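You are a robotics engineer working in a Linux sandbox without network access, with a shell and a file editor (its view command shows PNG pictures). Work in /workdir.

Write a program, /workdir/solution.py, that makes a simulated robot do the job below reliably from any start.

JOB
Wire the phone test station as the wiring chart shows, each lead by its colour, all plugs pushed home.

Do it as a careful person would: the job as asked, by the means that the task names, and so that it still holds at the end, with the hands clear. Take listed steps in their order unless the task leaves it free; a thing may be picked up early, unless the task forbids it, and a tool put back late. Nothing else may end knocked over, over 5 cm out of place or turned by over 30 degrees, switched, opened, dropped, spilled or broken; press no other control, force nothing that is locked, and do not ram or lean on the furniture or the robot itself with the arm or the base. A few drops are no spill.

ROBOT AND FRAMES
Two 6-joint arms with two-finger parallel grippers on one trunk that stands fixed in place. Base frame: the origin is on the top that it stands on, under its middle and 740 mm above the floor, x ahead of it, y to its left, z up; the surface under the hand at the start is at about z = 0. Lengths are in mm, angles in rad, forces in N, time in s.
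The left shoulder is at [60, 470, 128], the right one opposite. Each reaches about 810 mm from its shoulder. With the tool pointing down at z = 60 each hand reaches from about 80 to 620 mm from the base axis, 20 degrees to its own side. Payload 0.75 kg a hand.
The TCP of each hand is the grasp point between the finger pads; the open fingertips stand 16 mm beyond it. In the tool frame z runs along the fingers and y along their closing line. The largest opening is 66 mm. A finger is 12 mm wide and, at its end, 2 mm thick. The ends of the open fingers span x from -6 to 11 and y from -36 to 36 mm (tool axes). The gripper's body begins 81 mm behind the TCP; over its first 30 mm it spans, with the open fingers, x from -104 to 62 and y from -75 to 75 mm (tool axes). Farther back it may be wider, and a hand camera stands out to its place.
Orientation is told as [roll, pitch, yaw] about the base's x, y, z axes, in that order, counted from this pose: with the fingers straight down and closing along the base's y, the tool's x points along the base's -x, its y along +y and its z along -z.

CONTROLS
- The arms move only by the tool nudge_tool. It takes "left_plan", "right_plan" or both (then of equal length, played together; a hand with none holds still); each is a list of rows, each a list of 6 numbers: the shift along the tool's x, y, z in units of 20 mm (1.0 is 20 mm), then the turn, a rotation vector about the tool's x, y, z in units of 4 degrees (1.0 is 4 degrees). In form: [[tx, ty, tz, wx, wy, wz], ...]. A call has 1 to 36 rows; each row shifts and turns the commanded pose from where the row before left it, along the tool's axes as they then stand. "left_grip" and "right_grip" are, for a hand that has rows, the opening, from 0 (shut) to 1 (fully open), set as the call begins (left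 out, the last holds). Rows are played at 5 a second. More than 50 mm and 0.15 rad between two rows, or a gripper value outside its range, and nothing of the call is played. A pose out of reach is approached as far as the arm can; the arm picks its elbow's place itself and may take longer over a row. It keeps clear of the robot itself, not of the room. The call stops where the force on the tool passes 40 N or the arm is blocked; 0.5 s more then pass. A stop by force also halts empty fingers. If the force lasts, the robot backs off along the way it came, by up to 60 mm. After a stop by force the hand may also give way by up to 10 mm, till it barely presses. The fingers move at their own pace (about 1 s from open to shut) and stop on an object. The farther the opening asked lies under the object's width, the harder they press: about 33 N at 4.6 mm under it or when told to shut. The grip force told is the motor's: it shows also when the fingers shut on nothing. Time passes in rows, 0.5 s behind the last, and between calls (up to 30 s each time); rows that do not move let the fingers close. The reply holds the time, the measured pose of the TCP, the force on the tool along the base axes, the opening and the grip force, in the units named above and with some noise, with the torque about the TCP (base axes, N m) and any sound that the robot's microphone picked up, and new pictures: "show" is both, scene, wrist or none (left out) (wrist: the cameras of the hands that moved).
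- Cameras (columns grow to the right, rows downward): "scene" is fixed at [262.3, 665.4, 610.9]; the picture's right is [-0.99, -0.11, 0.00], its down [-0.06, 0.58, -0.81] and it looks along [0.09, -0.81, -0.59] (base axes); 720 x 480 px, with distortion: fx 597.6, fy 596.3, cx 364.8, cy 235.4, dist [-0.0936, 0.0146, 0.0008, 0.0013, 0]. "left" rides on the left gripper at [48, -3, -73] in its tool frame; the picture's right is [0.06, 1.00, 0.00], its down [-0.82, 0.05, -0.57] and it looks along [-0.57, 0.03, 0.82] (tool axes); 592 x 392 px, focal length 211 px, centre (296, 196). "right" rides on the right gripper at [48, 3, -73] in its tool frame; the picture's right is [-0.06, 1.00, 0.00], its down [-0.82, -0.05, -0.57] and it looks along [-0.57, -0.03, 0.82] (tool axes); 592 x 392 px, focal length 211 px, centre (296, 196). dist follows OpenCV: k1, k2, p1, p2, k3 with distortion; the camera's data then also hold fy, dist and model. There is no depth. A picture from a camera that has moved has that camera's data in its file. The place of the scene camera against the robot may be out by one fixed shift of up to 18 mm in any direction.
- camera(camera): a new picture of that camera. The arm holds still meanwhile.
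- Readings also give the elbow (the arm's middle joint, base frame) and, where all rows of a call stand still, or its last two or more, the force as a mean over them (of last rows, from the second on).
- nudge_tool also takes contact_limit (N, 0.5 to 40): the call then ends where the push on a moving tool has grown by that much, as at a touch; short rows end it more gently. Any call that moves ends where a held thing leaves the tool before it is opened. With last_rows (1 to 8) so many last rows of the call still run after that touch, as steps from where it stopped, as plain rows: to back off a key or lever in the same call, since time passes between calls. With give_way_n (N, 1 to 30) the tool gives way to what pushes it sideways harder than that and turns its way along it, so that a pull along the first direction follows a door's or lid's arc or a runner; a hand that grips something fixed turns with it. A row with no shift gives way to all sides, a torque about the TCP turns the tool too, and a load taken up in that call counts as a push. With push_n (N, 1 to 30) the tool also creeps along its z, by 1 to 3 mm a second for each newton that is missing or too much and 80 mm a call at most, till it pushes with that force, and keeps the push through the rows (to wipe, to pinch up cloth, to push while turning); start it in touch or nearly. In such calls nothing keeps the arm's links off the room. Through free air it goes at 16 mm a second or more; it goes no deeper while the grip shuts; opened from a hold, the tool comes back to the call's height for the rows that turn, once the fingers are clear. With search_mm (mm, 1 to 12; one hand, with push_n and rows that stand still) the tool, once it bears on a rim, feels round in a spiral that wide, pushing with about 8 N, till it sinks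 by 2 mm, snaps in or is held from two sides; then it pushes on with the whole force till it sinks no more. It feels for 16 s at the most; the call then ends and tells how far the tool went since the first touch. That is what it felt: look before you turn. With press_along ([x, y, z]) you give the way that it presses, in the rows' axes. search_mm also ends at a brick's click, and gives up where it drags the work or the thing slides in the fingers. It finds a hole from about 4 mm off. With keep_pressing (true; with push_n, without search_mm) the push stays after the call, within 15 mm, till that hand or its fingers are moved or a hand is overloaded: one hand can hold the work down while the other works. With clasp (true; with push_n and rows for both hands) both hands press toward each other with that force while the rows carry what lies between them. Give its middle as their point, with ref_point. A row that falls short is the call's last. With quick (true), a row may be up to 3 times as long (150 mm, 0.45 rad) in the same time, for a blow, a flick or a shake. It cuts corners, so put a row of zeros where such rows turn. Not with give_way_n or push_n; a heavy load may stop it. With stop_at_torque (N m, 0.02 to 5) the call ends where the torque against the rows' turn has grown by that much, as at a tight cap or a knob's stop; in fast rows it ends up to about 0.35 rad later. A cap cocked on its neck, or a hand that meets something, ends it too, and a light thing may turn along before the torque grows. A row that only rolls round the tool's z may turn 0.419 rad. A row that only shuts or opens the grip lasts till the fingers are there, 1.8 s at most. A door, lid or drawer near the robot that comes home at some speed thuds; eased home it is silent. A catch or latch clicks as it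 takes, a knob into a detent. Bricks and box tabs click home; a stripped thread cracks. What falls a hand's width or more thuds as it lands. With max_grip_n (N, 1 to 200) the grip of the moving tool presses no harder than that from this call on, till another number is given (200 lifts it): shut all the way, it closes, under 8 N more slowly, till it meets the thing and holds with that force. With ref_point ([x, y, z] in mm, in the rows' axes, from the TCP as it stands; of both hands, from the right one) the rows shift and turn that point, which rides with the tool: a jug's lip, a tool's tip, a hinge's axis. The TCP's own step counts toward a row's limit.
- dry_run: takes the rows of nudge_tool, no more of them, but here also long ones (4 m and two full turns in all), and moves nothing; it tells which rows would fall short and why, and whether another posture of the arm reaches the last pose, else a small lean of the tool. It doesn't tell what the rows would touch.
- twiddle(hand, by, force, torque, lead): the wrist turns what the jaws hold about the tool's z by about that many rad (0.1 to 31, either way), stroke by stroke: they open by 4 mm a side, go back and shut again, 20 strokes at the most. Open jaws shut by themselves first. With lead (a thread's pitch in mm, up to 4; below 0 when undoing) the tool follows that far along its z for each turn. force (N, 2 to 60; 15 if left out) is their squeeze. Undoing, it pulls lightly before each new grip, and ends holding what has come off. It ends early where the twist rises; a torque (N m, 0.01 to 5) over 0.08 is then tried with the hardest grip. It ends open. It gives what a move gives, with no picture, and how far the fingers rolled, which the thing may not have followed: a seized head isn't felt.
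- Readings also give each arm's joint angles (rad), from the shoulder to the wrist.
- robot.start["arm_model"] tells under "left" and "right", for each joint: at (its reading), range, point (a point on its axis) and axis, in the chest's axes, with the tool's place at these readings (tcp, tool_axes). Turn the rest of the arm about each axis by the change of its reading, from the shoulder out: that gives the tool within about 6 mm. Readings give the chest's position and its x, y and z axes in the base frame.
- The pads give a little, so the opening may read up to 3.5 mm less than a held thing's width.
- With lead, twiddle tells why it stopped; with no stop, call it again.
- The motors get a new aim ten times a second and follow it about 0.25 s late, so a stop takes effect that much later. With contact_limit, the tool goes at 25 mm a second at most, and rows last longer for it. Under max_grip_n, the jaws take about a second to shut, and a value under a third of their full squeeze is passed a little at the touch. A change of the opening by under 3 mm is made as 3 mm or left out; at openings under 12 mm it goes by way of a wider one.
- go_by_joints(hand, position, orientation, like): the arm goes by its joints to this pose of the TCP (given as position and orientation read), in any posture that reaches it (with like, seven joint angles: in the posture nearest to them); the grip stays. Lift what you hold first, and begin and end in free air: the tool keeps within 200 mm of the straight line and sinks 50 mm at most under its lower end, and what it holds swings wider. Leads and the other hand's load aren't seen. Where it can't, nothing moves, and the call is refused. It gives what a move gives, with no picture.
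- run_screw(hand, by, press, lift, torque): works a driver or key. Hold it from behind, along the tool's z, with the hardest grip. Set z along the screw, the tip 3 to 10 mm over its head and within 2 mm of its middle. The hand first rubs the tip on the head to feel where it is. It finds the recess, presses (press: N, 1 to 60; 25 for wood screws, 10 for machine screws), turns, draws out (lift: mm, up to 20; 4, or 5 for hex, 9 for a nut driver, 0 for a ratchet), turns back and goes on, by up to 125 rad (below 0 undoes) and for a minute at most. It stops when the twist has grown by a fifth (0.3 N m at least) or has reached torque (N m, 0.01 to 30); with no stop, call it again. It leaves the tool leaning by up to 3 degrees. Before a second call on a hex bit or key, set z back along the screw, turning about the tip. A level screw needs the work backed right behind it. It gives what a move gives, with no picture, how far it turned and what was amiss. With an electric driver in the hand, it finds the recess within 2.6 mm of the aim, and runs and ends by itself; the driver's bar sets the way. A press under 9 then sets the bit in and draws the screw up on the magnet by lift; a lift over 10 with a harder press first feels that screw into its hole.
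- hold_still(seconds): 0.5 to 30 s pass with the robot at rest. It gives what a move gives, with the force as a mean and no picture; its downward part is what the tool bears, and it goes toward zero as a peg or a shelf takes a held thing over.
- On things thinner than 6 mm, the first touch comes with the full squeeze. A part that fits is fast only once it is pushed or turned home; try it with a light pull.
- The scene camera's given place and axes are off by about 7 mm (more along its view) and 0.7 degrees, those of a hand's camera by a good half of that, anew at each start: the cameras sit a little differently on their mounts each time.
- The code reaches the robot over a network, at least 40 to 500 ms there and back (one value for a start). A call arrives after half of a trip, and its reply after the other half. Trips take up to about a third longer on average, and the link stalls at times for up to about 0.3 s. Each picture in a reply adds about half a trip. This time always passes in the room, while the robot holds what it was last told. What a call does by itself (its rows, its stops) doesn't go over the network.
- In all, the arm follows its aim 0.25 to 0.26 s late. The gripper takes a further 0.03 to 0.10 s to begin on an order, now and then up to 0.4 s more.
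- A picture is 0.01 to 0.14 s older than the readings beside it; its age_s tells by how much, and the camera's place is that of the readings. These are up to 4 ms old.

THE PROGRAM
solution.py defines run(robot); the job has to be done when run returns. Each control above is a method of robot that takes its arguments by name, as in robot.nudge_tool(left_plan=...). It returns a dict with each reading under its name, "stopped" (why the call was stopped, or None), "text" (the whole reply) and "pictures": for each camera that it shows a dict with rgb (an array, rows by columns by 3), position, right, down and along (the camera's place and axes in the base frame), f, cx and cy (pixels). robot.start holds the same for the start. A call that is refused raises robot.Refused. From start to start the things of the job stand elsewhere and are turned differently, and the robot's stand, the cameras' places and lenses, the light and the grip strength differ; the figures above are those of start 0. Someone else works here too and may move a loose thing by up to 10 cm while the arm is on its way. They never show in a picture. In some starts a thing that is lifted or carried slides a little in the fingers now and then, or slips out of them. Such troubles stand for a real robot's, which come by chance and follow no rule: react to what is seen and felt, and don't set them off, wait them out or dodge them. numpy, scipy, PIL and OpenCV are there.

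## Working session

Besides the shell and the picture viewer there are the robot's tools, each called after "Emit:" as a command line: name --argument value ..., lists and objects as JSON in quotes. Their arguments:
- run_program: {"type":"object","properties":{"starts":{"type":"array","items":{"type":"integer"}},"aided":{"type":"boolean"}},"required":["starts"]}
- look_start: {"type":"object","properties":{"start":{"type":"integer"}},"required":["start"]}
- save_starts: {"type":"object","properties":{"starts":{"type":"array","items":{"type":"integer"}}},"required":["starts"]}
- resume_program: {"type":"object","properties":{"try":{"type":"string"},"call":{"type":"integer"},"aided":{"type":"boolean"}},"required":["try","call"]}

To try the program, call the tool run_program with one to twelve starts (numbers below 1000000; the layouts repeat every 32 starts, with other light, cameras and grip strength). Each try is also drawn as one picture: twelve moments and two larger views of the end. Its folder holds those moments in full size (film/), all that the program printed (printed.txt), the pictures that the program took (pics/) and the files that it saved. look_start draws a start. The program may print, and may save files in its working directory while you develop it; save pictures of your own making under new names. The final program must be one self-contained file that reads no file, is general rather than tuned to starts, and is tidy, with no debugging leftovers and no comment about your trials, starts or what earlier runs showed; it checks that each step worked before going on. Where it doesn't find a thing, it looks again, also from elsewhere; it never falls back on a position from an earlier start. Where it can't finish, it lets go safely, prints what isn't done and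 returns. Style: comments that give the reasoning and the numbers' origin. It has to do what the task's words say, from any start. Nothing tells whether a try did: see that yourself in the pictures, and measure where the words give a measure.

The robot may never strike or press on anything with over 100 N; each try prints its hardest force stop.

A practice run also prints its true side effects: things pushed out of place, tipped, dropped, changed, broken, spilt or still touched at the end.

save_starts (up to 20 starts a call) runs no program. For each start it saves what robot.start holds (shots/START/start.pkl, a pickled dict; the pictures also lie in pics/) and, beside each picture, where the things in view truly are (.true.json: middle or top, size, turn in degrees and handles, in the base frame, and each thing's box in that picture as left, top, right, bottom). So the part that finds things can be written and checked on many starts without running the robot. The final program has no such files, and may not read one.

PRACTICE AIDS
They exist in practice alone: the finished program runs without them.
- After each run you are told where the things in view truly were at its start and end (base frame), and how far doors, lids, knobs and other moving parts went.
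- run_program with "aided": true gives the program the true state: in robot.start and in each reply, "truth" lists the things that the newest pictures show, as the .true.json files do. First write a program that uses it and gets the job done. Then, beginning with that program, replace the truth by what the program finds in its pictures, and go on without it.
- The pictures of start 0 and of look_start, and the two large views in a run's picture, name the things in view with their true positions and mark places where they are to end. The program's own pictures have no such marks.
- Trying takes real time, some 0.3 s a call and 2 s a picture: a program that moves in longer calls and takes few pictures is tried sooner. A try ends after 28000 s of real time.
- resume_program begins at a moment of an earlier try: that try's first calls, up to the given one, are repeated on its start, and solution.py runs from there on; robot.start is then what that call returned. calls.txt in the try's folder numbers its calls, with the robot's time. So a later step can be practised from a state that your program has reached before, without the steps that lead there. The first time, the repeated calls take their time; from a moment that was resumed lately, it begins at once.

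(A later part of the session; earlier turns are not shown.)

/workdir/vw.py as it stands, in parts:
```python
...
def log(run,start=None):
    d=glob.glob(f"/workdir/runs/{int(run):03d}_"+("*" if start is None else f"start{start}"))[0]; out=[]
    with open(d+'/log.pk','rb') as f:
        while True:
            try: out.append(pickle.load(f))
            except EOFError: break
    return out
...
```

```bash
cd /workdir && cat src/e_plugs.py src/f_sockets.py; cat lag3.py; cat show.py vw.py
```

```text
# ---------------------------------------------------------------- plugs and cables

class Kind:
    """A size of plug. Its frame: the middle of the body's front, x along the nose, z up."""

    def __init__(self, name, length, width, height, nose):
        self.name, self.length, self.width, self.height, self.nose = name, length, width, height, nose
        self.low, self.high = np.array([-length, -width / 2, -height / 2]), np.array([0, width / 2, height / 2])

    def edges(self, colour):
        """The body's edges and those of the strain relief, which tapers from 6.5 to 4.5 mm."""
        parts = [box_edges(self.low, self.high, 1.2, colour, (8, 6, 2))]
        for back, radius in ((3, 2.95), (5, 2.75), (7, 2.55), (9, 2.35)):
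            spot = (-self.length - back, 0, 0)
            parts += [edge(spot, spot, a, b, radius, colour, 1) for a in (Y, -Y) for b in (Z, -Z)]
        return np.vstack(parts)


WIDE, NARROW = Kind("wide", 24, 17, 9, 9), Kind("narrow", 23, 12, 8, 7)
RELIEF, CABLE = 10.0, 3.5       # the strain relief's length and the cable's thickness
LEADS = {"yellow": YELLOW, "black": DARK, "red": RED, "blue": BLUE}
PLUG_EDGES = {(colour, kind): kind.edges(LEADS[colour]) for colour in LEADS for kind in (WIDE, NARROW)}


class Plug:
    def __init__(self, colour, kind, pose, merit=1.0):
        self.colour, self.kind, self.pose, self.merit = colour, kind, pose, merit

    @property
    def middle(self):
        return apply(self.pose, (-self.kind.length / 2, 0, 0))

    @property
    def heading(self):
        return np.arctan2(self.pose[1, 0], self.pose[0, 0])

    @property
    def foot(self):
        """A level frame under the body's front."""
        return frame(about_z(self.heading), (*self.pose[:2, 3], self.middle[2] - self.kind.height / 2))

    def at(self, pose, merit=1.0):
        return Plug(self.colour, self.kind, pose, merit)

    def outline(self, view, pose):
        """The outline at this pose in the camera's frame, less what the plug itself covers."""
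        edges, kind = PLUG_EDGES[self.colour, self.kind], self.kind
        rows, points, pixels, normals = view.outline(edges, pose)
        eye = invert(pose)[:3, 3]
        beyond = points + 60 * (points - eye) / np.linalg.norm(points - eye, axis=1)[:, None]
        relief = edges[rows, 9] > 2
        clear = np.where(relief, ~hidden(beyond, eye, kind.low - 0.8, kind.high + 0.8),
                         ~hidden(beyond, eye, np.array([-kind.length - 40, -3.6, -3.6]),
                                 np.array([-kind.length, 3.6, 3.6])))
        return points[clear], pixels[clear], normals[clear]


def likeness(rgb, colour):
    """From 0 to 1, how much each pixel has a lead's colour."""
    red, green, blue = np.moveaxis(rgb, -1, 0)
    top = rgb.max(-1)
    if colour == "black":
        return np.clip((0.68 - top) / 0.3, 0, 1) * np.clip(2 - 5 * (top - rgb.min(-1)) / (top + 0.15), 0, 1)
    lead = {"yellow": np.minimum(red, green) - blue, "red": red - np.maximum(green, blue),
            "blue": blue - np.maximum(red, green)}[colour]
    return np.clip((lead / (top + 0.15) - 0.08) / 0.27, 0, 1)


def disc(size):
    return cv2.getStructuringElement(cv2.MORPH_ELLIPSE, (size, size))


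class Sight:
    """What a picture shows of the leads, given the camera's pose."""

    def __init__(self, view, camera, devices):
        self.view, self.camera, self.into = view, camera, invert(camera)
        self.like = {colour: np.float32(likeness(view.rgb, colour)) for colour in LEADS}
        rays = np.c_[(lattice(*(np.arange(0, n, 2) for n in view.size)) - view.centre) / view.f,
                     np.ones(view.size.prod() // 4)] @ camera[:3, :3].T
        bench = rays[:, 2] < -0.1
        ground = camera[:3, 3] + rays * (camera[2, 3] / np.maximum(-rays[:, 2], 0.1))[:, None]
        for name, pose in devices.items():
            bench &= ~hidden(apply(invert(pose), ground), apply(invert(pose), camera[:3, 3]),
                             DEVICES[name].low * [1, 1, 0] - 3, DEVICES[name].high + 3)
        self.bench = view.free * np.kron(bench.reshape(view.size // 2).T, np.ones((2, 2), np.float32))
        # Shadows and the mat are dark too, but broader than any plug.
        black = self.like["black"] - cv2.morphologyEx(self.like["black"], cv2.MORPH_OPEN, np.ones((41, 41)))
        self.leads = {colour: like * self.bench for colour, like in {**self.like, "black": 2 * black - 1}.items()}

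    def pixels(self, points):
        return self.view.project(apply(self.into, points))

    def read(self, image, points):
        return self.view.sample(self.pixels(points), image)

    def foreign(self, colour):
        """Where other leads lie on the bench."""
        others = np.max([like for other, like in self.leads.items() if other != colour], 0)
        return np.uint8((others > 0.5) & (others > self.like[colour]))

    def past_others(self, colour):
        """The picture less what other leads cover, with their blurred rims."""
        return self.view.without(cv2.dilate(cv2.morphologyEx(self.foreign(colour), cv2.MORPH_OPEN, disc(3)), disc(3)))

    def slide(self, view, plug, shifts):
        """Slides the outline by these shifts in the plug's axes, to where it best parts the
        lead's colour from the rest."""
        local, like = self.into @ plug.pose, self.like[plug.colour]
        points, _, normals = plug.outline(view, local)
        pixels = view.project(apply(local, points + shifts[:, None]))
        step = max(1.3, 1.5 * view.f / max(local[2, 3], 20)) * normals
        contrast = (view.sample(pixels - step, like) - view.sample(pixels + step, like)) * view.sees(pixels)
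        score = contrast.sum(1) / max(len(points), 1)
        return plug.at(plug.pose @ shifted(np.eye(4), shifts[score.argmax()]), score.max())

    def fit(self, view, plug, doubt, reaches=(3, 2, 2), first=None):
        """Fits a plug's pose to its edges, beginning at `first`. The rows of `doubt` are the
        ways in which it may be off, in its own axes. The merit is the share of edges that fit."""
        known, start = np.linalg.inv(doubt.T @ doubt), self.into @ plug.pose
        change = np.zeros(6) if first is None else gap(np.eye(4), invert(plug.pose) @ first.pose)
        for reach in reaches:
            points, pixels, normals = plug.outline(view, start @ moved(np.eye(4), change))
            visible = view.sees(pixels)
            if visible.sum() < 6:
                return plug.at(plug.pose, 0.0)
            targets, found = view.find_edges(pixels, normals, np.tile(LEADS[plug.colour], (len(points), 1)), reach, 0.04)
            for scale in (reach, reach / 2):
                now = start @ moved(np.eye(4), change)
                off, slope = view.misfit(apply(now, points), targets, normals)
                slope = slope @ now[:3, :3]
                slope = np.c_[slope, np.cross(points, slope)]
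                weights = found * robust(off, scale) / 0.6 ** 2
                change = change - np.linalg.solve(known + slope.T * weights @ slope, known @ change + slope.T * weights @ off)
        return plug.at(plug.pose @ moved(np.eye(4), change), np.sum(found & (np.abs(off) < 0.9)) / visible.sum())

    def judge(self, view, plug):
        """From 0 to 1: colour inside the outline, none outside it, and a cable that leaves at the back."""
        local, like = self.into @ plug.pose, self.like[plug.colour]
        points, pixels, normals = plug.outline(view, local)
        step = max(1.3, 1.2 * view.f / max(local[2, 3], 20)) * normals
        seen = view.sees(pixels + step)
        if len(seen) == 0 or seen.mean() < 0.35 or self.view.sees(pixels + step).mean() < 0.55:
            return plug.at(plug.pose, 0.0)
        contrast = (view.sample(pixels - step, like) - view.sample(pixels + step, like))[seen].mean()
        fan = np.radians(np.arange(-40, 41, 8))[:, None, None]
        cable = (-plug.kind.length - RELIEF, 0, -1.5) + np.array([3, 7, 11, 15])[:, None] * (np.sin(fan) * Y - np.cos(fan) * X)
        cable = view.project(apply(local, cable))
        tail = np.where(view.sees(cable), view.sample(cable, like), 0.5).mean(1).max()
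        return plug.at(plug.pose, contrast * (0.6 + 0.4 * min(1.0, tail / 0.6)) * (1 + plug.merit) / 2
                       * min(1.0, 0.65 + 0.5 * seen.mean()))

    def find(self, colour, kinds):
        """The plugs of one colour that lie on the bench within 300 mm of the camera, best first."""
        view, like = self.past_others(colour), self.like[colour]
        eye, steps = self.camera[:3, 3], np.arange(-270, 270, 1.5)
        grid = lattice(eye[0] + steps, eye[1] + steps, [6]).reshape(len(steps), -1, 3)
        near = np.linalg.norm(grid - eye, axis=-1) < 300
        flat = np.float32(self.read(like * self.bench, grid) * near)
        covered = self.read(self.view.free - view.free, grid)
        flat = np.maximum(flat, np.minimum(cv2.morphologyEx(flat, cv2.MORPH_CLOSE, disc(9)), covered))
        # A body fills a 7 mm square, which no cable does, but not much of a 45 mm square.
        thick = cv2.GaussianBlur(cv2.erode(flat, np.ones((5, 5))), (0, 0), 3) - cv2.blur(flat, (31, 31)) * 0.6
        peaks = np.argwhere((thick > 0.05) & (thick >= cv2.dilate(thick, np.ones((15, 15)))))
        shifts, doubt = lattice(np.arange(-8, 8.1, 2), np.arange(-4.5, 4.6, 1.5), [0]), np.diag([5, 5, 0.3, 0.03, 0.02, 0.3])
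        plugs = []
        for i, j in sorted(peaks, key=lambda peak: -thick[tuple(peak)])[:6]:
            trials = []
            for kind in kinds:
                poses = [frame(about_z(heading), (*grid[i, j, :2], kind.height / 2)) @ along(kind.length / 2)
                         for heading in np.radians(np.arange(0, 360, 10))]
                slid = [self.slide(view, Plug(colour, kind, pose), shifts) for pose in poses]
                best = int(np.argmax([plug.merit for plug in slid]))
                opposite = max((slid[(best + k) % 36] for k in (17, 18, 19)), key=lambda plug: plug.merit)
                trials += [self.judge(view, self.fit(view, plug, doubt)) for plug in (slid[best], opposite)]
            plugs.append(max(trials, key=lambda plug: plug.merit))
        return sorted(plugs, key=lambda plug: -plug.merit)

    def track(self, plug, reach, height):
        """Finds a plug again within `reach` of where it was seen; `height` is the doubt in its z."""
        view, steps = self.past_others(plug.colour), np.arange(-reach, reach + 0.1, 1.0)
        slid = self.slide(view, plug, lattice(steps, steps, [0]))
        return self.judge(view, self.fit(view, slid, np.diag([3, 3, height, 0.05, 0.03, 0.08]), (4, 3, 2, 2)))

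    def trail(self, plug, count=40):
        """Follows the plug's cable over the bench in steps of 4 mm, as far as it shows."""
        own = np.where(self.bench > 0, np.maximum(self.like[plug.colour], 0.4 * self.foreign(plug.colour)), 0.4)
        own = cv2.GaussianBlur(np.float32(own), (0, 0), 1.2)
        paths = np.array([[[*apply(plug.pose, (2 - plug.kind.length - RELIEF, 0, 0))[:2], 2.5]]])
        headings, totals, bends = np.array([plug.heading + np.pi]), np.zeros(1), np.linspace(-0.3, 0.3, 7)
        for _ in range(count):
            headings = (headings[:, None] + bends).ravel()
            paths = np.repeat(paths, len(bends), 0)
            ends = paths[:, -1] + 4 * np.c_[np.cos(headings), np.sin(headings), 0 * headings]
            totals = (totals[:, None] - 4 * bends ** 2).ravel() + self.read(own, ends)
            order = np.argsort(-totals)
            # Of paths that have come to the same place and heading, only the best goes on.
            _, firsts = np.unique(np.round(np.c_[ends[:, :2] / 0.7, headings / 0.1])[order], axis=0, return_index=True)
            best = order[np.sort(firsts)[:120]]
            paths, headings, totals = np.concatenate([paths, ends[:, None]], 1)[best], headings[best], totals[best]
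        lost = np.flatnonzero(np.convolve(self.read(own, paths[0]) < 0.25, np.ones(2), "valid") > 1)
        return paths[0][:max(2, lost[0])] if len(lost) else paths[0]

    def clutter(self, plug=None, trail=None):
        """Where the picture shows any lead, less this plug and the first stretch of its cable."""
        if plug is None:
            return np.float32(np.max(list(self.leads.values()), 0) > 0.5)
        kind, own = plug.kind, np.zeros(self.bench.shape, np.uint8)
        for front, back, half in ((kind.nose + 1.5, 0, kind.width / 2), (1.5, -kind.length - 1.5, kind.width / 2 + 1.5),
                                  (0, -kind.length - RELIEF - 2, 5)):
            corners = apply(plug.pose, lattice((front, back), (-half, half), (-kind.height / 2, kind.height / 2)))
            cv2.fillConvexPoly(own, cv2.convexHull(np.int32(np.round(self.pixels(corners)))), 1)
        for start, end, depth in zip(trail, trail[1:], apply(self.into, trail)[:, 2]):
            ends = np.int32(np.round(self.pixels(np.array([start, end]))))
            cv2.line(own, *map(tuple, ends.tolist()), 1, int(2 * CABLE * self.view.f / max(depth, 40)) + 1)
        foreign = self.foreign(plug.colour)
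        if plug.colour != "black":
            # The plug's own nose and shadow are dark, but they don't reach on beyond it as a black cable does.
            black = np.uint8(self.leads["black"] > 0.5)
            count, labels = cv2.connectedComponents(black)
            stray = np.bincount(labels[(own == 0) & (black > 0)], minlength=count) < 40
            foreign[stray[labels] & (black > 0)] = 0
        return np.float32((foreign > 0) | (self.leads[plug.colour] > 0.5) & (own == 0))


# ---------------------------------------------------------------- sockets

class Socket:
    """A socket 40 mm over the bench. Its frame: the middle of the mouth, x inward, z up."""

    MOUTHS = {WIDE: (13.6, 6.0), NARROW: (9.5, 3.8)}      # inside a bright rim 0.7 mm wide

    def __init__(self, name, device, offset, kind):
        self.name, self.device, self.kind = name, device, kind
        self.place = frame(np.eye(3), (0, DEVICES[device].place + offset, 40.0))

    def find(self, view, camera, pose, reach=3.0):
        """The pose, shifted on the device's front to where the picture shows rim and hole, or None."""
        grain, margin = 0.2, 2.4
        half = np.array(self.MOUTHS[self.kind]) / 2
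        local = invert(camera) @ pose
        cells, spare = np.int32((half + margin) / grain), int(reach / grain)
        y, z = np.meshgrid(*(np.arange(-n - spare, n + spare + 1) * grain for n in cells), indexing="ij")
        pixels = view.project(apply(local, np.stack([0 * y, y, z], -1)))
        patch, covered = view.sample(pixels), np.float32(~view.sees(pixels))
        # The picture is blurred by most of a pixel, which is more along the foreshortened way.
        blur = [0.7 / np.linalg.norm(np.diff(pixels, axis=axis), axis=-1).mean() for axis in (1, 0)]
        inner = np.s_[spare:-spare, spare:-spare]
        hole, outer = (cv2.GaussianBlur(np.float32(np.clip((half[0] + rim - np.abs(y[inner])) / grain + 0.5, 0, 1)
                                                   * np.clip((half[1] + rim - np.abs(z[inner])) / grain + 0.5, 0, 1)),
                                        (0, 0), blur[0], sigmaY=blur[1]) for rim in (0, 0.7))
        shapes = np.array([hole, outer - hole])
        shapes -= shapes.mean((1, 2), keepdims=True)
        ones = np.ones_like(hole)
        sums = np.array([[cv2.matchTemplate(plane, shape, cv2.TM_CCORR) for plane in cv2.split(patch)] for shape in shapes])
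        levels = np.einsum("ab,bcij->acij", np.linalg.inv(np.einsum("aij,bij->ab", shapes, shapes)), sums)
        explained = np.sum(levels * sums, (0, 1))
        total = sum(cv2.matchTemplate(plane ** 2, ones, cv2.TM_CCORR)
                    - cv2.matchTemplate(plane, ones, cv2.TM_CCORR) ** 2 / ones.size for plane in cv2.split(patch))
        score = explained / (total + 1e-4 * ones.size) * (np.sum(levels[1] - levels[0], 0) > 0)
        i, j = np.unravel_index(score.argmax(), score.shape)
        self.score = score[i, j]  # DEV
        if score[i, j] < 0.45 or not (0 < i < 2 * spare and 0 < j < 2 * spare) \
                or cv2.matchTemplate(covered, ones, cv2.TM_CCORR)[i, j] > 0.05 * ones.size:
            return None
        fine = [0.5 * (a - c) / (a - 2 * b + c) for a, b, c in (score[i - 1:i + 2, j], score[i, j - 1:j + 2])]
        return pose @ shifted(np.eye(4), np.r_[0, np.array([i, j]) - spare + fine] * grain)


SOCKETS = {socket.name: socket for socket in (
    Socket("battery reader LINK", "reader", 0, NARROW),
    Socket("computer READER", "computer", 28, WIDE),
    Socket("computer PHONE", "computer", -28, WIDE),
    Socket("green phone", "green phone", 0, NARROW),
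    Socket("pink phone", "pink phone", 0, NARROW),
    Socket("meter OUT", "meter", 24, WIDE),
    Socket("meter IN", "meter", -24, NARROW),
    Socket("charger POWER", "charger", 0, WIDE))}
from off import *
import pickle,os
def data(run,start):
    L=log(run,start); R=Fake(dec(L[0][2])); out={}
    for side in ('left','right'):
        H=Hand(R,side); aim=H.pose; rec=[]; qa=H.q.copy(); way=np.zeros(6)
        for n,(name,k,o) in enumerate(L[1:],1):
            before=H.q.copy(); p0=H.pose; H.read(o)
            if side+'_plan' not in k: continue
            for r in k[side+'_plan']:
                aim=aim@frame(turn(np.radians(r[3:])*4),np.array(r[:3])*20)
                q2=H.inverse(aim,qa)
                if q2 is None: continue
                way=np.where(np.abs(q2-qa)>3e-4,np.sign(q2-qa),way); qa=q2
            if o['stopped']: aim=H.pose; qa=H.q.copy(); way=np.zeros(6); rec.append(('stop',H.pose)); continue
            if 'push_n' in k: break
            if H.pose[2,3]>27: rec.append(('move',H.pose,n,qa-H.q,way.copy(),H.q-before,H.forward(H.q)[1],gap(p0,H.pose)))
        out[side]=rec
    return out
D=[[x for x in r if x[0]=='stop' or x[2]<170] for a in ((13,0),(13,2),(12,2)) for r in data(*a).values()]
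def ev(sE=(3,.015),ssag=.004,walk=300,shalf=.003,hwalk=.0,noise=.0012,grav=0.01,pr=False):
    errs=[];small=[]
    for rec in D:
        x=np.r_[np.zeros(6),.004,.009,.009,.002,.002,.004,np.zeros(6),np.zeros(6)]
        P=np.diag(np.r_[[sE[0]]*3,[sE[1]]*3,[shalf]*6,[ssag]*6,[grav]*6]**2); org=rec[0][1][:3,3]
        for r in rec:
            if r[0]=='stop':
                x[:6]=0;P[:6]=0;P[:,:6]=0;P[:6,:6]=np.diag(np.r_[[sE[0]]*3,[sE[1]]*3]**2);org=r[1][:3,3];continue
            _,pose,n,y,way,dq,J,st=r
            d=min(1,(np.linalg.norm(st[:3])+200*np.linalg.norm(st[3:]))/walk)
            i=np.arange(12,18);P[i,i]+=d*ssag**2*.3;i=np.arange(6,12);P[i,i]+=d*hwalk**2
            A=np.eye(6);A[:3,3:]=-np.cross(np.eye(3),pose[:3,3]-org)
            Hm=np.c_[np.linalg.solve(J,A),np.diag(way),np.eye(6),np.diag(J[2]/500)]
            use=dq*way>0.001
            e=(y-Hm@x)*use
            c=J@e;(small if np.linalg.norm(st[:3])<30 else errs).append(np.linalg.norm(c[:3]))
            Hm=Hm[use];S=Hm@P@Hm.T+noise**2*np.eye(use.sum());K=P@Hm.T@np.linalg.inv(S);x=x+K@e[use];P=P-K@Hm@P
        if pr: print(x[6:]*1000)
    return np.r_[np.median(errs),np.percentile(errs,90),np.median(small),np.percentile(small,90)].round(2).tolist()
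print(ev(pr=True))
for k,vs in dict(sE=[(1,.002),(3,.005),(5,.03)],ssag=[.001,.002,.008],hwalk=[.0005,.001,.002],noise=[.0005,.002],grav=[1e-6,.03]).items():
    for v in vs: print(k,v,ev(**{k:v}))
print('base2',ev(ssag=.002,hwalk=.001,grav=1e-6), ev(ssag=.002,hwalk=.001,grav=.02), ev(ssag=.003,hwalk=.001,grav=1e-6,sE=(4,.02),noise=.001))
import sys
from off import *
def sheet(run,start,idx,box=None,z=1.0,cols=4,path='view/a.png',gamma=0.7):
    L=log(run,start); ims=[]
    for i in idx:
        if i>=len(L) or not L[i][2].get('pictures'): continue
        im=up(pic(L,i)['rgb'])
        if box: im=im[box[1]:box[3],box[0]:box[2]]
        im=np.uint8((im/255.)**gamma*255)
        ims.append(lab(cv2.resize(im,None,fx=z,fy=z,interpolation=cv2.INTER_CUBIC if z>1 else cv2.INTER_AREA),i))
    montage(ims,cols,path)
if __name__=='__main__':
    a=sys.argv; idx=[]
    for w in a[3].split(','):
        idx+=list(range(int(w.split('-')[0]),int(w.split('-')[1])+1)) if '-' in w else [int(w)]
    if len(a)>4 and a[4]=='c': sheet(int(a[1]),int(a[2]),idx,(216,130,376,290),2.0,4)
    elif len(a)>4 and a[4]=='f': sheet(int(a[1]),int(a[2]),idx,None,1.0,2)
    else: sheet(int(a[1]),int(a[2]),idx,None,0.7,3)
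import cv2,numpy as np,pickle,sys
from mont import montage,load
def pics(run):
    L=pickle.load(open(f'runs/{run}/log.pkl','rb'))
    return L
def crop(im,cx,cy,w,h,z):
    im=cv2.getRectSubPix(im,(w,h),(cx,cy))
    return cv2.resize(im,None,fx=z,fy=z,interpolation=cv2.INTER_CUBIC)
def lab(im,t):
    im=np.ascontiguousarray(im); cv2.putText(im,str(t),(4,18),0,0.6,(255,255,0),2); return im
def camR(p): return np.stack([p['right'],p['down'],p['along']],1)
def proj(p,X):
    Y=(np.asarray(X,float)-p['position'])@camR(p)
    return np.stack([p['cx']+p['f']*Y[...,0]/Y[...,2],p['cy']+p['f']*Y[...,1]/Y[...,2]],-1)
def back(p,u,v,z):
    d=camR(p)@np.array([(u-p['cx'])/p['f'],(v-p['cy'])/p['f'],1])
    return p['position']+d*(z-p['position'][2])/d[2]
import glob,os
def log(run,start=None):
    d=glob.glob(f"/workdir/runs/{int(run):03d}_"+("*" if start is None else f"start{start}"))[0]; out=[]
    with open(d+'/log.pk','rb') as f:
        while True:
            try: out.append(pickle.load(f))
            except EOFError: break
    return out
def pic(L,i,c=None):
    P=L[i][2]['pictures']; p=dict(P[c] if c else P.get('left',P.get('right',P.get('scene'))))
    p['rgb']=cv2.imdecode(p['rgb'],1); return p
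def up(im,z=1): return cv2.resize(np.ascontiguousarray(im[::-1,::-1]),None,fx=z,fy=z,interpolation=cv2.INTER_CUBIC)
```

View /workdir/runs/013_start0/film.png

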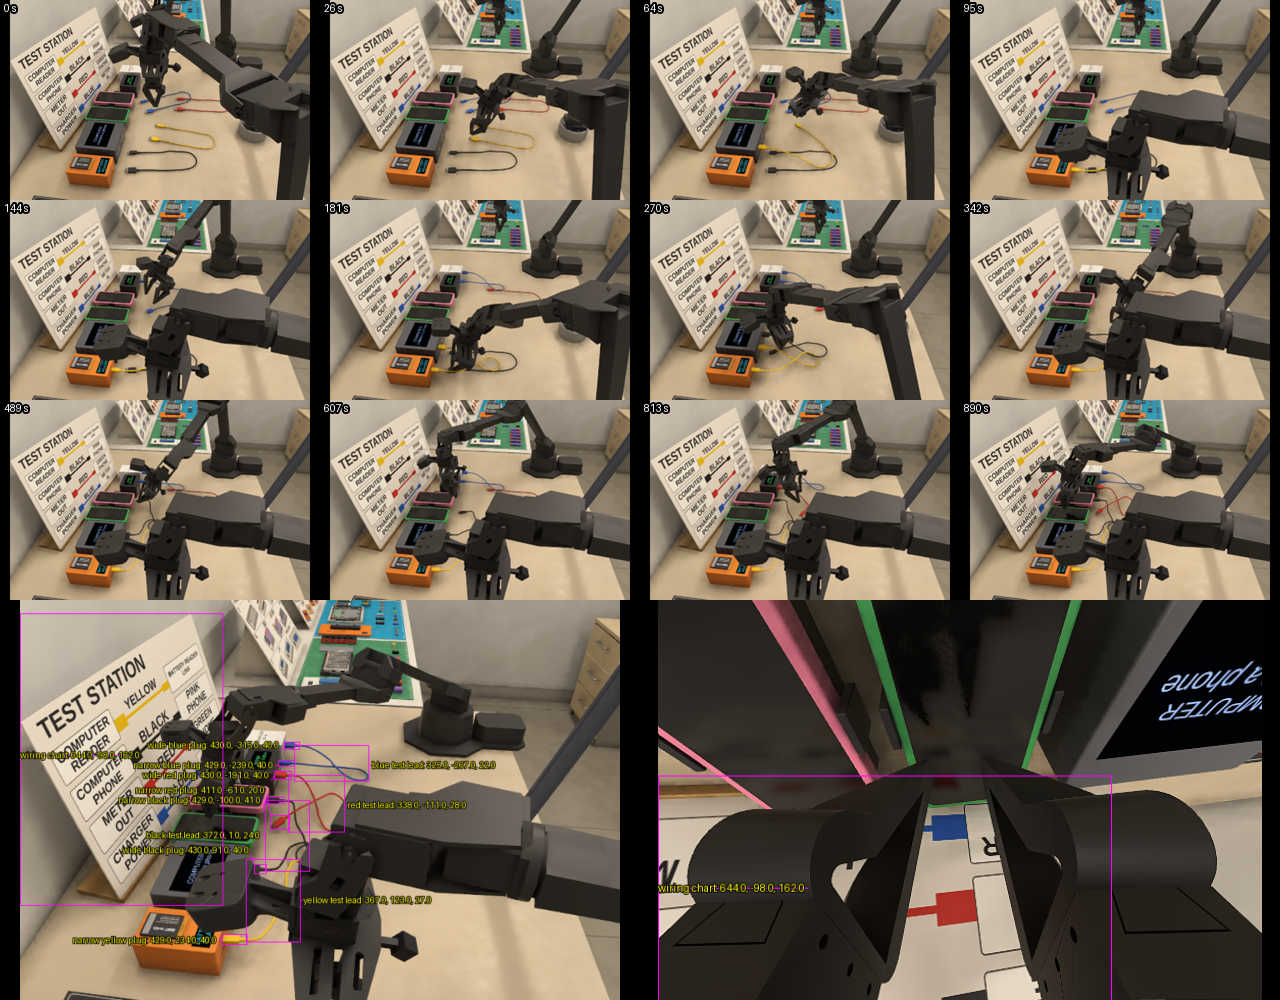

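```bash
cd /workdir && ls runs | tail -8; cat runs/013_start0/notes.txt | grep -v saw | head -150
```

```text
011_start5
011_start6
011_start7
011_start8
011_start9
012_start2
013_start0
013_start2
   look 6 left [335. 146.] (80, 91)
   look 7 left [362. 140.] (92, 113)
   look 8 left [339.  67.] (81, 101)
8 yellow computer READER [339.  68.] -9 merit 0.88 crossed 0 ('left', 0.5)
   hover 9 0.96 [ 0.9 -0.4 -0.3  1.3  0.5  0.5] (163, 187)
   close 11 0.98 [ 1.8 -0.2 -1.7 -0.2  0.4  0.1]
   down [-0.8  0.4  1.2]
   shut 15 15.8 [0.6 1.7 1.4]
   held 15 [1.0, 1.0] [-0.5 -0.  -0.4  0.   2.   0. ] 15.8
   free 16 273 0.0
   held 17 [1.0, 1.0] [-0.1  0.  -0.1 -0.   1.2  0.1] 15.8
   socket 0.8 (33, 36) [-0.  -0.5  0.1]
   held 18 [1.0, 1.0] [ 0.   0.   0.  -0.  -0.1 -0. ] 15.8
   socket 0.75 (55, 59) [0.  0.  0.1]
   nose [-4.4 -0.2 -0.8]
   push 20 [ 0.1 -0.2 -0.6  0.9  3.1 -0.7] snap [9.3, 0.9, 1.0] stopped in row 3 (left hand): it sank and bears again, or is held from two sides
   look 23 left [328.  -2.] (195, 202)
23 yellow battery reader LINK [334.  -1.] -38 merit 0.84 crossed 0 ('left', 0.5)
   hover 24 0.93 [-0.3  0.   0.1  0.3  0.1 -0.1] (205, 243)
   close 26 0.97 [ 0.1 -0.2  0.1 -0.1  0.   0.1]
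   down [ 0.2  0.7 -0.5]
   shut 29 11.3 [ 0.7  0.9 -0.5]
   held 29 [1.0, 1.0] [ 0.8 -0.1 -0.   0.   1.   0.1] 11.3
   free 30 166 0.0
   held 31 [1.0, 1.0] [-0.1  0.  -0.1  0.   0.5 -0.1] 11.3
   socket 0.93 (29, 39) [-0.  -1.   0.6]
   held 32 [1.0, 1.0] [0.  0.1 0.  0.  0.2 0. ] 11.3
   socket 0.87 (44, 50) None
   nose [-5.3 -1.   0. ]
   push 34 [-0.3  0.9 -0.6  0.6  4.8 -0.5] snap [7.7, 2.9, 3.1] stopped in row 3 (left hand): it sank and bears again, or is held from two sides
   look 38 right [ 333. -239.] (121, 142)
   look 39 right [ 364. -280.] (95, 117)
   look 40 right [ 364. -140.] (115, 126)
40 blue meter IN [ 411. -142.] 29 merit 0.81 crossed 0 ('right', 0.5)
   hover 41 0.95 [0.5 0.8 0.  1.7 1.4 0.6] (155, 179)
   close 43 0.96 [-0.4 -0.2  0.5  1.   2.2 -0.1]
   down [ 0.3  0.3 -0. ]
   shut 46 11.3 [-1.   3.5 -0. ]
   held 46 [1.0, 1.0] [-0.2 -0.1  0.   0.   2.   0.1] 11.3
   free 47 166 0.0
   held 48 [1.0, 1.0] [ 0.  0. -0. -0.  2. -0.] 11.3
   socket 0.92 (52, 66) [0. 0. 0.]
   held 49 [0.79, 0.79] [ 0.3  0.   0.5  0.  -5.3  0.1] 11.3
   socket 0.15 (64, 75) None
   nose [-4.7  1.7 -1. ]
   nose [-3.8 -0.   0.1]
   push 52 [-1.5  0.5 -0.4 -0.8  4.7  1. ] snap [7.5, -0.6, 0.5] stopped in row 3 (right hand): it sank and bears again, or is held from two side
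   look 55 right [375. -80.] (98, 119)
55 blue charger POWER [378. -82.] 35 merit 0.86 crossed 0 ('right', 0.5)
   hover 56 0.92 [ 0.6  0.8 -0.2 -0.1  0.3 -0.8] (174, 197)
   close 58 0.99 [ 0.9  0.6 -0.8  1.   1.1  0.1]
   down [0.7 1.2 0.9]
   shut 61 15.8 [1.  1.2 0.9]
   held 61 [0.93, 0.93] [-1.4  0.1 -0.2  0.   1.8 -0.2] 15.8
   free 62 261 0.0
   held 63 [0.85, 0.85] [-0.2  0.1 -0.4  0.1  3.7 -0. ] 15.8
   socket 0.99 (36, 40) [-0.  -0.1 -0.5]
   held 64 [1.0, 1.0] [ 0.  -0.1  0.  -0.  -1.2  0.1] 15.8
   socket 0.95 (48, 52) [ 0.   0.1 -0.1]
   nose [-3.9  0.8  0.3]
   push 66 [-1.2  0.2  0.2 -0.6  3.4  0.1] snap [8.8, -0.4, 0.9] stopped in row 3 (right hand): it sank and bears again, or is held from two side
   look 70 left [392. 205.] (122, 135)
70 black computer PHONE [393. 204.] 8 merit 0.89 crossed 0 ('left', 0.5)
   hover 71 0.91 [ 0.7 -0.1 -0.1 -0.2  0.2 -0.4] (122, 146)
   close 73 0.76 [ 1.   0.1 -1.  -0.2  0.7  0.1]
   down [ 2.3 -1.1  1. ]
   shut 77 15.8 [ 2.9 -0.4  1.2]
   held 77 [1.0, 1.0] [-0.8  0.1 -0.5  0.   2.2 -0.1] 15.8
   free 78 267 0.0
   held 79 [1.0, 1.0] [-0.1 -0.1 -0.2  0.   1.  -0. ] 15.8
   socket 0.74 (36, 45) [-0.  -0.3  0.1]
   held 80 [0.81, 0.81] [ 0.1  0.   0.2 -0.  -4.9  0.1] 15.8
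   socket 0.26 (66, 70) None
   nose [-3.8 -0.2  1.5]
   nose [-4.5  1.5 -2.5]
   nose [-3.6  1.5 -1.6]
   push 84 [-5.1  0.2  1.5  0.7  2.7  0.1]  [2.9, 0.3, 0.6] 
   held 85 [0.77, 0.35] [-0.4 -0.1 -0.7  0.1  8.5  0.2] 15.8
   socket 0.35 (62, 66) None
   nose [-0.4  7.8  0.2]
   nose [0.3 5.6 2.5]
   nose [0.9 3.8 4.1]
   push 89 [ 0.9 -0.   0.4  0.7  3.7 -1.6] snap [9.8, -1.1, -1.1] stopped in row 3 (left hand): it sank and bears again, or is held from two sides
   look 93 right [335. -99.] (107, 112)
   look 94 right [ 365. -140.] (120, 125)
   look 95 right [365.   0.] (179, 188)
   look 96 right [ 255. -140.] (60, 65)
   look 97 right [255.   0.] (69, 69)
   look 98 right [ 365. -280.] (85, 115)
   look 99 right [ 255. -280.] (46, 59)
   look 101 left [365. 140.] (103, 124)
101 black pink phone [405. 133.] 30 merit 0.73 crossed 48 None
   shift grip left 0.05 [-39.   0.] 3.9 41
   spot [348. -30.] 0
   hover 103 0.81 [ 0.3  0.1  0.1  0.   0.1 -0.1] (125, 146)
   down [ 0.6 -0.8 -0.5]
   shut 107 3.2 [ 0.4 -0.4 -0.5]
   look 114 right [348. -30.] (100, 115)
   look 116 left [405. 133.] (80, 104)
   look 118 right [366.  66.] (192, 222)
118 black pink phone [368.  68.] 20 merit 0.72 crossed 65 ('right', 0.5)
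   shift grip left 0.05 [-39.   1.] 8.3 41
   spot [348.   0.] 0
   hover 121 0.7 [2.2 0.2 0.  0.7 0.6 1.9] (149, 169)
   down [ 1.4  0.3 -0.7]
   shut 126 3.1 [ 1.1 -0.4 -0.5]
   look 133 right [348.   0.] (181, 188)
133 black pink phone [350.  15.] -6 merit 0.82 crossed 0 ('right', 0.5)
   hover 134 0.7 [ 0.7 -0.5 -0.   0.7  0.   2.3] (173, 196)
   close 136 0.61 [-0.7  0.7  0.3  1.5 -0.1  1. ]
   down [-0.3  1.3 -0.2]
   shut 139 11.3 [-0.1 -0.  -0.4]
   held 139 [0.58, 0.58] [ 0.1  0.5 -0.   0.  -0.1 -0.4] 11.3
   free 140 166 0.0
   held 141 [0.0, 0.27] [ 3.2  0.3  4.7  0.   1.3 -0.2] 11.3
   socket 0.97 (61, 75) [-0.  -0.3 -0. ]
   held 142 [0.0, 0.75] [ 1.8  0.5  2.6  0.   1.3 -0.4] 11.3
   socket 0.85 (72, 79) None
   nose [-2.8  1.3  0.8]
   nose [-3.2 -1.6  0.3]
   nose [-2.8 -0.5  0.4]
   push 146 [  8.1  11.5 -11.   -1.1   5.    1.2]  [13.5, 7.7, -8.0] stopped in row 3 (right hand): it sank and bears again, or is held from two side
   held 147 [0.45, 0.69] [ 1.5 -0.1  2.6 -0.1 -2.1  0.1] 11.3
   socket 0.95 (74, 80) [0.  0.3 0.2]
   nose [-4.   2.   4.3]
   nose [-3.9  0.4  1.3]
   push 150 [ 2.1  6.4 -3.3  0.5  1.8  0.9]  [0.2, 2.7, -1.0] 
   held 151 [0.62, 0.62] [-0.7  0.2 -1.2 -0.  -0.  -0.2] 11.3
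   socket 0.73 (61, 71) None
   nose [ 0.6 -0.9  5.3]
   nose [0.6 0.1 5.9]
   nose [0.8 1.4 5.3]
   push 155 [-0.7  0.8  5.9  0.5  2.9  1.6]  [2.9, -3.2, 2.1] 
SETBACK 155 the plug doesn't go in
   look 159 right [444. -99.] (167, 182)
   look 160 right [396. -49.] (137, 150)
160 black pink phone [396. -50.] 9 merit 0.77 crossed 0 ('right', 0.5)
   hover 161 0.81 [-0.1  0.3  0.   5.5  1.6 -0.2] (144, 172)
   close 163 0.73 [ 1.2  0.1 -0.6  1.1  1.3 -0.1]
   down [ 0.3 -1.6  0.5]
   shut 166 11.3 [-0.1  0.2  0.7]
   held 166 [0.64, 0.64] [-1.3 -0.1 -0.   0.   0.3  0.2] 11.3
   free 167 169 0.0
   held 168 [0.12, 0.45] [ 1.5 -0.1  2.2  0.   0.7  0.1] 11.3
   socket 0.97 (59, 74) None
   held 169 [0.18, 1.0] [ 1.8 -0.1  2.7 -0.  -1.1  0.1] 11.3
   socket 0.93 (71, 78) None
   nose [-4.1 -0.2 -0.5]
   push 171 [ 5.7  2.6 -8.9 -1.   5.2  1.3]  [10.8, -0.7, -5.5] stopped in row 3 (right hand): it sank and bears again, or is held from two side
   held 172 [0.89, 0.77] [-0.9  0.  -1.3  0.1  6.1 -0.1] 11.3
```

```bash
cd /workdir && ls; cat devx.py | head -40; python3 - <<'E'
from off import *
L=log(13,0)
for n in (20,34,84,146,150):
    print(n, L[n][2]['text'][:1500]); print()
E
```

```text
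__pycache__
ba.pk
ba.py
build.sh
camerr.py
dev.py
devx.py
fing.py
front9.st
kin.py
lag2.py
lag3.py
lagfit.py
meas.py
mkstates.py
mont.py
off.py
pics
runs
shots
show.py
solution.py
src
src_ctx2
start0
t1.py
t2.py
t3.py
tr.py
view
vw.py
x1.py
x2.py
x3.py
x4.py
x5.py
x6.py
xlib.py


# ---- experiment helpers
import pickle, os
def save(job, name, **extra):
    d = dict(state=job.world.state, spread=job.world.spread, last=job.world.last,
             hands=[{k: v for k, v in h.__dict__.items() if k not in ('robot', 'reply')} for h in job.hands], extra=extra, n=job.robot.n)
    pickle.dump(d, open(name + '.st', 'wb'))
def restore(robot, path):
    d = pickle.load(open(path, 'rb')); job = Job.__new__(Job); job.robot = robot; job.hands = []
    for h in d['hands']:
        H = Hand.__new__(Hand); H.__dict__.update(h); H.robot = robot; H.read(robot.start); job.hands.append(H)
    job.world = World(job.hands); job.world.state, job.world.spread, job.world.last = d['state'], d['spread'], d['last']
    return job, d['extra']
def deg(g): return np.r_[g[:3], np.degrees(g[3:])]
20 t: 52.3
left_position: [431.9, 153.9, 51.9]
left_orientation: [0.045, -0.478, -0.034]
left_contact_force: [-0.4, 0.5, -0.8]
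left_mean force: [-10.42, 4.96, 3.72]
left_moment: [0.03, 0.03, -0.08]
left_gripper_width: 15.8
left_grip_force: 33.0
left_joint angles: [0.855, 0.391, 0.0, 1.717, -0.534, 0.805, 1.164]
left_elbow: [170.9, 341.9, 382.9]
right_position: [290.8, -423.6, 215.3]
right_orientation: [0.002, -0.093, 0.003]
right_contact_force: [0.2, 0.0, -1.4]
right_mean force: [-0.23, 0.08, -0.04]
right_moment: [0.0, 0.0, -0.02]
right_gripper_width: 66.1
right_grip_force: 0.1
right_joint angles: [0.213, -0.468, 0.0, 2.066, -0.017, 1.454, 0.209]
right_elbow: [-20.0, -487.2, 423.0]
left joints allow a turn about the tool's z of: [4.189, -1.745]
the left tool went since the first touch: [9.3, 0.9, 1.0]
chest position: [-0.0, 0.2, 128.0]
chest axes: [[1.0, -0.0001, 0.0], [0.0001, 1.0, 0.0], [0.0, 0.0, 1.0]]
heard: snap
stopped in row 3 (left hand): it sank and bears again, or is held from two sides; the commanded pose is now the measured one

34 t: 89.4
left_position: [429.5, 240.4, 52.8]
left_orientation: [0.037, -0.436, -0.021]
left_contact_force: [-1.2, 0.9, 0.3]
left_mean force: [-10.06, 1.51, 0.09]
left_moment: [0.02, 0.05, -0.06]
left_gripper_width: 11.3
left_grip_force: 32.9
left_joint angles: [0.689, 0.223, 0.0, 1.963, -0.478, 0.682, 1.009]
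left_elbow: [156.2, 391.0, 407.1]
right_position: [290.9, -423.7, 215.1]
right_orientation: [0.002, -0.091, 0.003]
right_contact_force: [-0.1, 0.1, -0.8]
right_mean force: [-0.03, 0.17, 0.04]
right_moment: [-0.03, -0.01, 0.0]
right_gripper_width: 66.1
right_grip_force: 0.0
right_joint angles: [0.213, -0.468, 0.0, 2.066, -0.016, 1.454, 0.208]
right_elbow: [-20.0, -487.2, 423.0]
left joints allow a turn about the tool's z of: [4.014, -1.92]
the left tool went since the first touch: [7.7, 2.9, 3.1]
chest position: [0.1, 0.2, 128.0]
chest axes: [[1.0, -0.0001, 0.0], [0.0001, 1.0, 0.0], [0.0, 0.0, 1.0]]
heard: snap
stopped in row 3 (left hand): it sank and bears again, or is held from two sides; the commanded pose is now the measured one

84 t: 217.5
left_position: [429.7, 96.8, 54.7]
left_orientation: [0.042, -0.398, -0.017]
left_contact_force: [-13.3, 4.8, 7.7]
left_mean force: [-10.7, 2.71, 1.08]
left_moment: [0.12, 0.15, 0.18]
left_gripper_width: 15.8
left_grip_force: 33.2
left_joint angles: [0.915, 0.532, 0.0, 1.443, -0.405, 0.984, 1.1]
left_elbow: [183.9, 308.9, 356.1]
right_position: [287.0, -422.2, 224.8]
right_orientation: [-0.014, -0.117, -0.007]
right_contact_force: [0.8, 0.8, -0.1]
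right_mean force: [0.2, 0.24, -0.11]
right_moment: [-0.01, -0.01, -0.02]
right_gripper_width: 27.7
right_grip_force: 0.2
right_joint angles: [0.243, -0.494, 0.0, 2.056, -0.042, 1.471, 0.251]
right_elbow: [-26.9, -491.9, 420.0]
left joints allow a turn about the tool's z of: [4.014, -1.92]
the left tool went since the first touch: [2.9, 0.3, 0.6]
chest position: [-0.0, 0.2, 128.0]
chest axes: [[1.0, 0.0, 0.0001], [0.0, 1.0, 0.0], [-0.0001, 0.0, 1.0]]

146 t: 367.3
left_position: [279.4, 417.5, 216.5]
left_orientation: [-0.032, -0.077, -0.017]
left_contact_force: [0.0, 0.0, 0.6]
left_mean force: [0.3, -0.24, 0.02]
left_moment: [0.0, 0.02, 0.04]
left_gripper_width: 14.6
left_grip_force: 0.1
left_joint angles: [0.222, -0.497, 0.0, 2.084, 0.016, 1.475, 0.201]
left_elbow: [-27.9, 490.1, 420.1]
right_position: [435.7, -86.1, 43.5]
right_orientation: [-0.03, -0.457, 0.038]
right_contact_force: [-0.5, -0.4, 0.1]
right_mean force: [-11.47, -4.85, 0.41]
right_moment: [0.0, 0.02, 0.02]
right_gripper_width: 11.3
right_grip_force: 33.0
right_joint angles: [0.932, 0.562, 0.0, 1.449, -0.475, 0.915, 1.15]
right_elbow: [185.1, -301.0, 350.0]
right joints allow a turn about the tool's z of: [1.92, -4.189]
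the right tool went since the first touch: [13.5, 7.7, -8.0]
chest position: [-0.0, 0.2, 128.0]
chest axes: [[1.0, 0.0, 0.0], [0.0, 1.0, 0.0], [0.0, 0.0, 1.0]]
stopped in row 3 (right hand): it sank and bears again, or is held from two sides; the commanded pose is now the measured one

150 t: 391.6
left_position: [279.4, 417.5, 216.5]
left_orientation: [-0.032, -0.077, -0.017]
left_contact_force: [-0.4, 0.2, 0.0]
left_mean force: [0.03, 0.02, 0.1]
left_moment: [0.03, 0.0, 0.03]
left_gripper_width: 14.6
left_grip_force: 0.1
left_joint angles: [0.222, -0.497, 0.0, 2.084, 0.016, 1.473, 0.201]
left_elbow: [-29.0, 490.0, 419.9]
right_position: [427.8, -91.4, 48.6]
right_orientation: [0.002, -0.478, 0.019]
right_contact_force: [-10.0, -1.3, 1.5]
right_mean force: [-9.43, -0.38, -0.33]
right_moment: [-0.09, 0.12, -0.16]
right_gripper_width: 11.3
right_grip_force: 33.1
right_joint angles: [0.937, 0.511, 0.0, 1.525, -0.499, 0.866, 1.199]
right_elbow: [177.0, -310.0, 361.1]
right joints allow a turn about the tool's z of: [1.745, -4.189]
the right tool went since the first touch: [0.2, 2.7, -1.0]
chest position: [-0.0, 0.2, 128.0]
chest axes: [[1.0, 0.0, 0.0], [0.0, 1.0, 0.0], [0.0, 0.0, 1.0]]
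```

```bash
cd /workdir && cat runs/013_start0/notes.txt | grep -v saw | sed -n 150,400p | cut -c1-150
```

```text
   held 172 [0.89, 0.77] [-0.9  0.  -1.3  0.1  6.1 -0.1] 11.3
   socket 0.4 (74, 81) None
   nose [-3.5  5.6  3.3]
   nose [-3.1  4.6  2.6]
   nose [-1.9  2.8  3. ]
   push 176 [  6.3  -3.5 -10.2  -0.1   3.    1.5]  [10.8, -10.3, -9.8] stopped in row 3 (right hand): it sank and bears again, or is held from two sid
   held 177 [1.0, 1.0] [-0.3  0.  -0.5 -0.   1.5  0. ] 11.3
   socket 0.95 (69, 79) [0.  0.3 0.1]
   nose [-2.5  4.2  1.7]
   nose [-4.5  2.  -1.1]
   nose [-4.4  0.  -1.3]
   push 181 [ 1.6  2.6 -5.8 -1.2  2.4  1.1]  [6.0, -0.5, -2.4] stopped in row 3 (right hand): it sank and bears again, or is held from two side
SETBACK 181 the plug doesn't go in
   look 185 right [446. -97.] (172, 188)
   look 186 right [377. -95.] (136, 161)
186 black pink phone [378. -95.] -23 merit 0.85 crossed 0 ('right', 0.5)
   hover 187 0.79 [ 0.2  0.5 -0.   0.9 -0.3 -0.1] (165, 175)
   close 189 0.65 [ 0.3  0.1  0.1  2.6 -0.5  0.9]
   down [0.3 0.5 0.2]
   shut 192 11.3 [-0.2 -0.6  0.1]
   held 192 [0.57, 0.57] [-1.7 -0.3 -0.   0.1  0.1  0.2] 11.3
   free 193 165 0.0
   held 194 [0.2, 0.2] [-0.3 -0.1 -0.4 -0.  -1.2  0.1] 11.3
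   socket 0.96 (59, 75) [-0.  -0.4 -0.1]
   held 195 [0.23, 0.91] [ 1.8 -0.3  2.7 -0.  -3.4  0.2] 11.3
   socket 0.95 (65, 75) None
   nose [-3.7  1.1  0.1]
   push 197 [ 7.3  5.1 -9.5 -1.1  5.4  1.9]  [11.5, 1.8, -7.2] stopped in row 3 (right hand): it sank and bears again, or is held from two side
   held 198 [0.36, 0.75] [ 1.6  0.1  2.2  0.  -1.9 -0.1] 11.3
   socket 0.94 (67, 78) None
   nose [-3.9 -0.3  1.2]
   push 200 [ 8.6  0.  -6.1  0.   4.2  1.8]  [4.5, -3.2, -3.8] 
   held 201 [0.91, 0.91] [-1.3  0.  -1.8 -0.   0.7 -0. ] 11.3
   socket 0.64 (58, 63) None
   nose [  9.6 -13.3  -1.2]
   nose [  9.5 -14.8  -1.2]
   nose [  9.5 -14.9  -1.2]
   push 205 [  8.2 -13.1  -8.2   1.4   0.4  -0.2]  [4.6, -2.1, -6.3] 
SETBACK 205 the plug doesn't go in
SETBACK 209 stopped in row 3 (right hand): the force on the tool passed its limit at 43 N (the readings are from after the stop); the commanded pose i
   look 212 right [ 453. -113.] (165, 183)
   look 213 right [406. -69.] (123, 140)
213 black pink phone [407. -69.] 11 merit 0.63 crossed 0 ('right', 0.5)
   hover 214 0.71 [ 0.4  0.5  0.   4.5  2.1 -0. ] (139, 164)
   close 216 0.69 [ 1.1  0.3 -0.4  0.8  1.9 -0.2]
   down [ 0.9 -0.1  0.7]
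   shut 219 11.3 [0.7 0.3 0.8]
   held 219 [0.81, 0.69] [-3.  -0.2 -0.2 -0.  -0.1  0.3] 11.3
   free 220 165 0.0
   held 221 [0.62, 0.62] [-0.2  0.1 -0.3 -0.  -1.8 -0.1] 11.3
   socket 0.97 (60, 74) None
   held 222 [0.59, 1.0] [ 2.3 -0.2  3.  -0.  -3.9  0.2] 11.3
   socket 0.91 (70, 79) None
   nose [-4.6  3.3  1.4]
   nose [-3.5  1.1  0.7]
   push 225 [ 3.   3.7 -9.1 -1.   4.1  2.1]  [8.4, -2.3, -6.7] stopped in row 3 (right hand): it sank and bears again, or is held from two side
   held 226 [0.62, 0.67] [-0.3  0.2 -0.4  0.1 -0.4 -0.1] 11.3
   socket 0.9 (71, 79) None
   nose [-5.3 -2.4  6.1]
   nose [-4.3 -0.7  1.9]
   nose [-3.7 -0.3  0. ]
   push 230 [ 2.5  0.5 -9.4 -1.8  4.2  1.5]  [8.0, -1.5, -7.7] stopped in row 3 (right hand): it sank and bears again, or is held from two side
   held 231 [0.62, 0.67] [-0.   0.   0.   0.1 -0.1  0. ] 11.3
   socket 0.93 (64, 77) None
   nose [-4.3 -2.7 -0.6]
   nose [-3.9 -1.8 -0.2]
   nose [-3.9 -0.5 -0.3]
   push 235 [ 2.5  0.1 -9.2 -1.5  4.3  1.7]  [7.8, -2.0, -7.1] stopped in row 3 (right hand): it sank and bears again, or is held from two side
SETBACK 235 the plug doesn't go in
   look 239 right [ 447. -100.] (173, 189)
   look 240 right [ 378. -103.] (115, 123)
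240 black pink phone [ 379. -103.] -18 merit 0.87 crossed 0 ('right', 0.5)
   hover 241 0.76 [ 1.   0.4 -0.   4.8 -0.9  0.4] (158, 160)
   close 243 0.69 [ 1.5 -0.7 -0.5  2.3  1.1  0.3]
   down [-0.3  1.   0.5]
   shut 246 11.3 [ 0.  -0.9  0.2]
   held 246 [0.79, 0.79] [-0.7 -0.3 -0.   0.1  0.3  0.3] 11.3
   free 247 168 0.0
   held 248 [0.36, 0.29] [-0.   0.1 -0.1  0.  -1.2  0. ] 11.3
   socket 0.96 (56, 74) [0.  0.1 0. ]
   held 249 [1.0, 1.0] [ 1.1 -0.   1.6 -0.  -0.4  0. ] 11.3
   socket 0.93 (72, 76) None
   nose [-3.9  0.2 -0.7]
   push 251 [ 2.5  0.2  0.2 -1.   2.8  2.2] snap [6.7, -3.1, 1.8] stopped in row 3 (right hand): it sank and bears again, or is held from two side
   look 254 right [ 261. -106.] (73, 75)
254 red meter OUT [ 264. -104.] 12 merit 0.92 crossed 0 ('right', 0.5)
   hover 255 0.91 [ 0.8  0.2 -0.2  0.6 -0.3 -0.1] (166, 220)
   close 257 0.99 [ 1.5  0.6 -2.   0.1 -0.7 -0.2]
   down [0.3 0.5 1.8]
   shut 261 15.8 [ 2.5 -2.8  1.8]
   held 261 [0.92, 0.93] [-0.1 -0.  -0.4  0.   2.9 -0. ] 15.8
   free 262 261 0.0
   held 263 [0.85, 0.85] [-0.   0.1 -0.1  0.   1.5 -0. ] 15.8
   socket 0.88 (40, 59) [ 0.   0.4 -0.2]
   held 264 [1.0, 1.0] [ 0.  -0.1 -0.  -0.  -0.4 -0. ] 15.8
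   socket 0.38 (62, 80) None
   nose [-4.   0.4  0.3]
   push 266 [-0.6  0.4 -0.  -0.5  3.4  0.4] snap [9.3, -0.5, 0.5] stopped in row 3 (right hand): it sank and bears again, or is held from two side
   look 269 right [ 263. -176.] (53, 65)
   look 270 right [335.  -0.] (188, 198)
   look 271 right [365.   0.] (175, 186)
   look 272 right [255.   0.] (74, 78)
   look 273 right [ 365. -140.] (117, 127)
   look 274 right [ 311. -278.] (81, 99)
274 red green phone [ 311. -278.] -44 merit 0.82 crossed 116 ('right', 0.5)
   shift grip right 0.05 [-43.   0.] 4.6 41
   spot [333. -75.] 0
   hover 276 0.8 [-1.2  1.3 -0.   0.3  0.5  0.3] (32, 35)
   down [ 0.8 -0.7 -0.5]
   shut 280 1.8 [ 0.3 -1.2 -0.4]
   look 286 right [333. -75.] (103, 115)
286 red green phone [329. -69.] 67 merit 0.88 crossed 0 ('right', 0.5)
   hover 287 0.94 [ 0.5 -1.9 -0.1 -0.3 -0.2  0.5] (129, 156)
   close 289 0.95 [-0.5 -0.5 -0.2 -0.2  0.3 -0.4]
   down [ 1.  -0.6 -1.2]
   shut 292 11.3 [ 4.  -1.4 -1.2]
   held 292 [0.69, 0.69] [ 0.7 -0.1  0.   0.   0.1  0.1] 11.3
   free 293 167 0.0
   held 294 [0.62, 1.0] [ 0.   0.1 -0.   0.1  5.9 -0.1] 11.3
   socket 0.91 (57, 73) [-0. -0. -0.]
   held 295 [1.0, 1.0] [ 0.2 -0.1  0.4  0.  -1.7  0.1] 11.3
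   socket 0.77 (46, 65) None
   nose [-5.4 -0.7 -1.1]
   push 297 [-1.   7.1 -7.4 -1.1  3.5  2.2]  [6.8, 2.2, -4.1] stopped in row 3 (right hand): it sank and bears again, or is held from two side
   held 298 [1.0, 1.0] [-0.3  0.2 -0.5  0.1  1.5 -0.2] 11.3
   socket 0.91 (52, 75) None
   nose [-4.6 -0.8  4.1]
   nose [-5.5 -0.1  0.7]
   push 301 [-6.2 -1.8 -0.   0.1  2.3  5.4]  [1.6, -4.6, 0.4] 
   held 302 [0.9, 0.9] [ 0.1 -0.2  0.3  0.  -2.1  0.2] 11.3
   socket 0.1 (56, 81) None
   nose [ 33.2 -32.4  16.7]
   nose [ 14.3 -10.4  12.2]
   nose [10.6 -9.6 11.9]
   push 306 [59.7 -1.6 11.6  4.3  8.8  1.8]  [54.0, -2.4, 2.9] 
SETBACK 306 the plug doesn't go in
SETBACK 309 the arm can't get there
SETBACK 309 the arm can't get there
SETBACK 309 the arm can't get there
SETBACK 309 the arm can't get there
SETBACK 309 the arm can't get there
SETBACK 309 the arm can't get there
```

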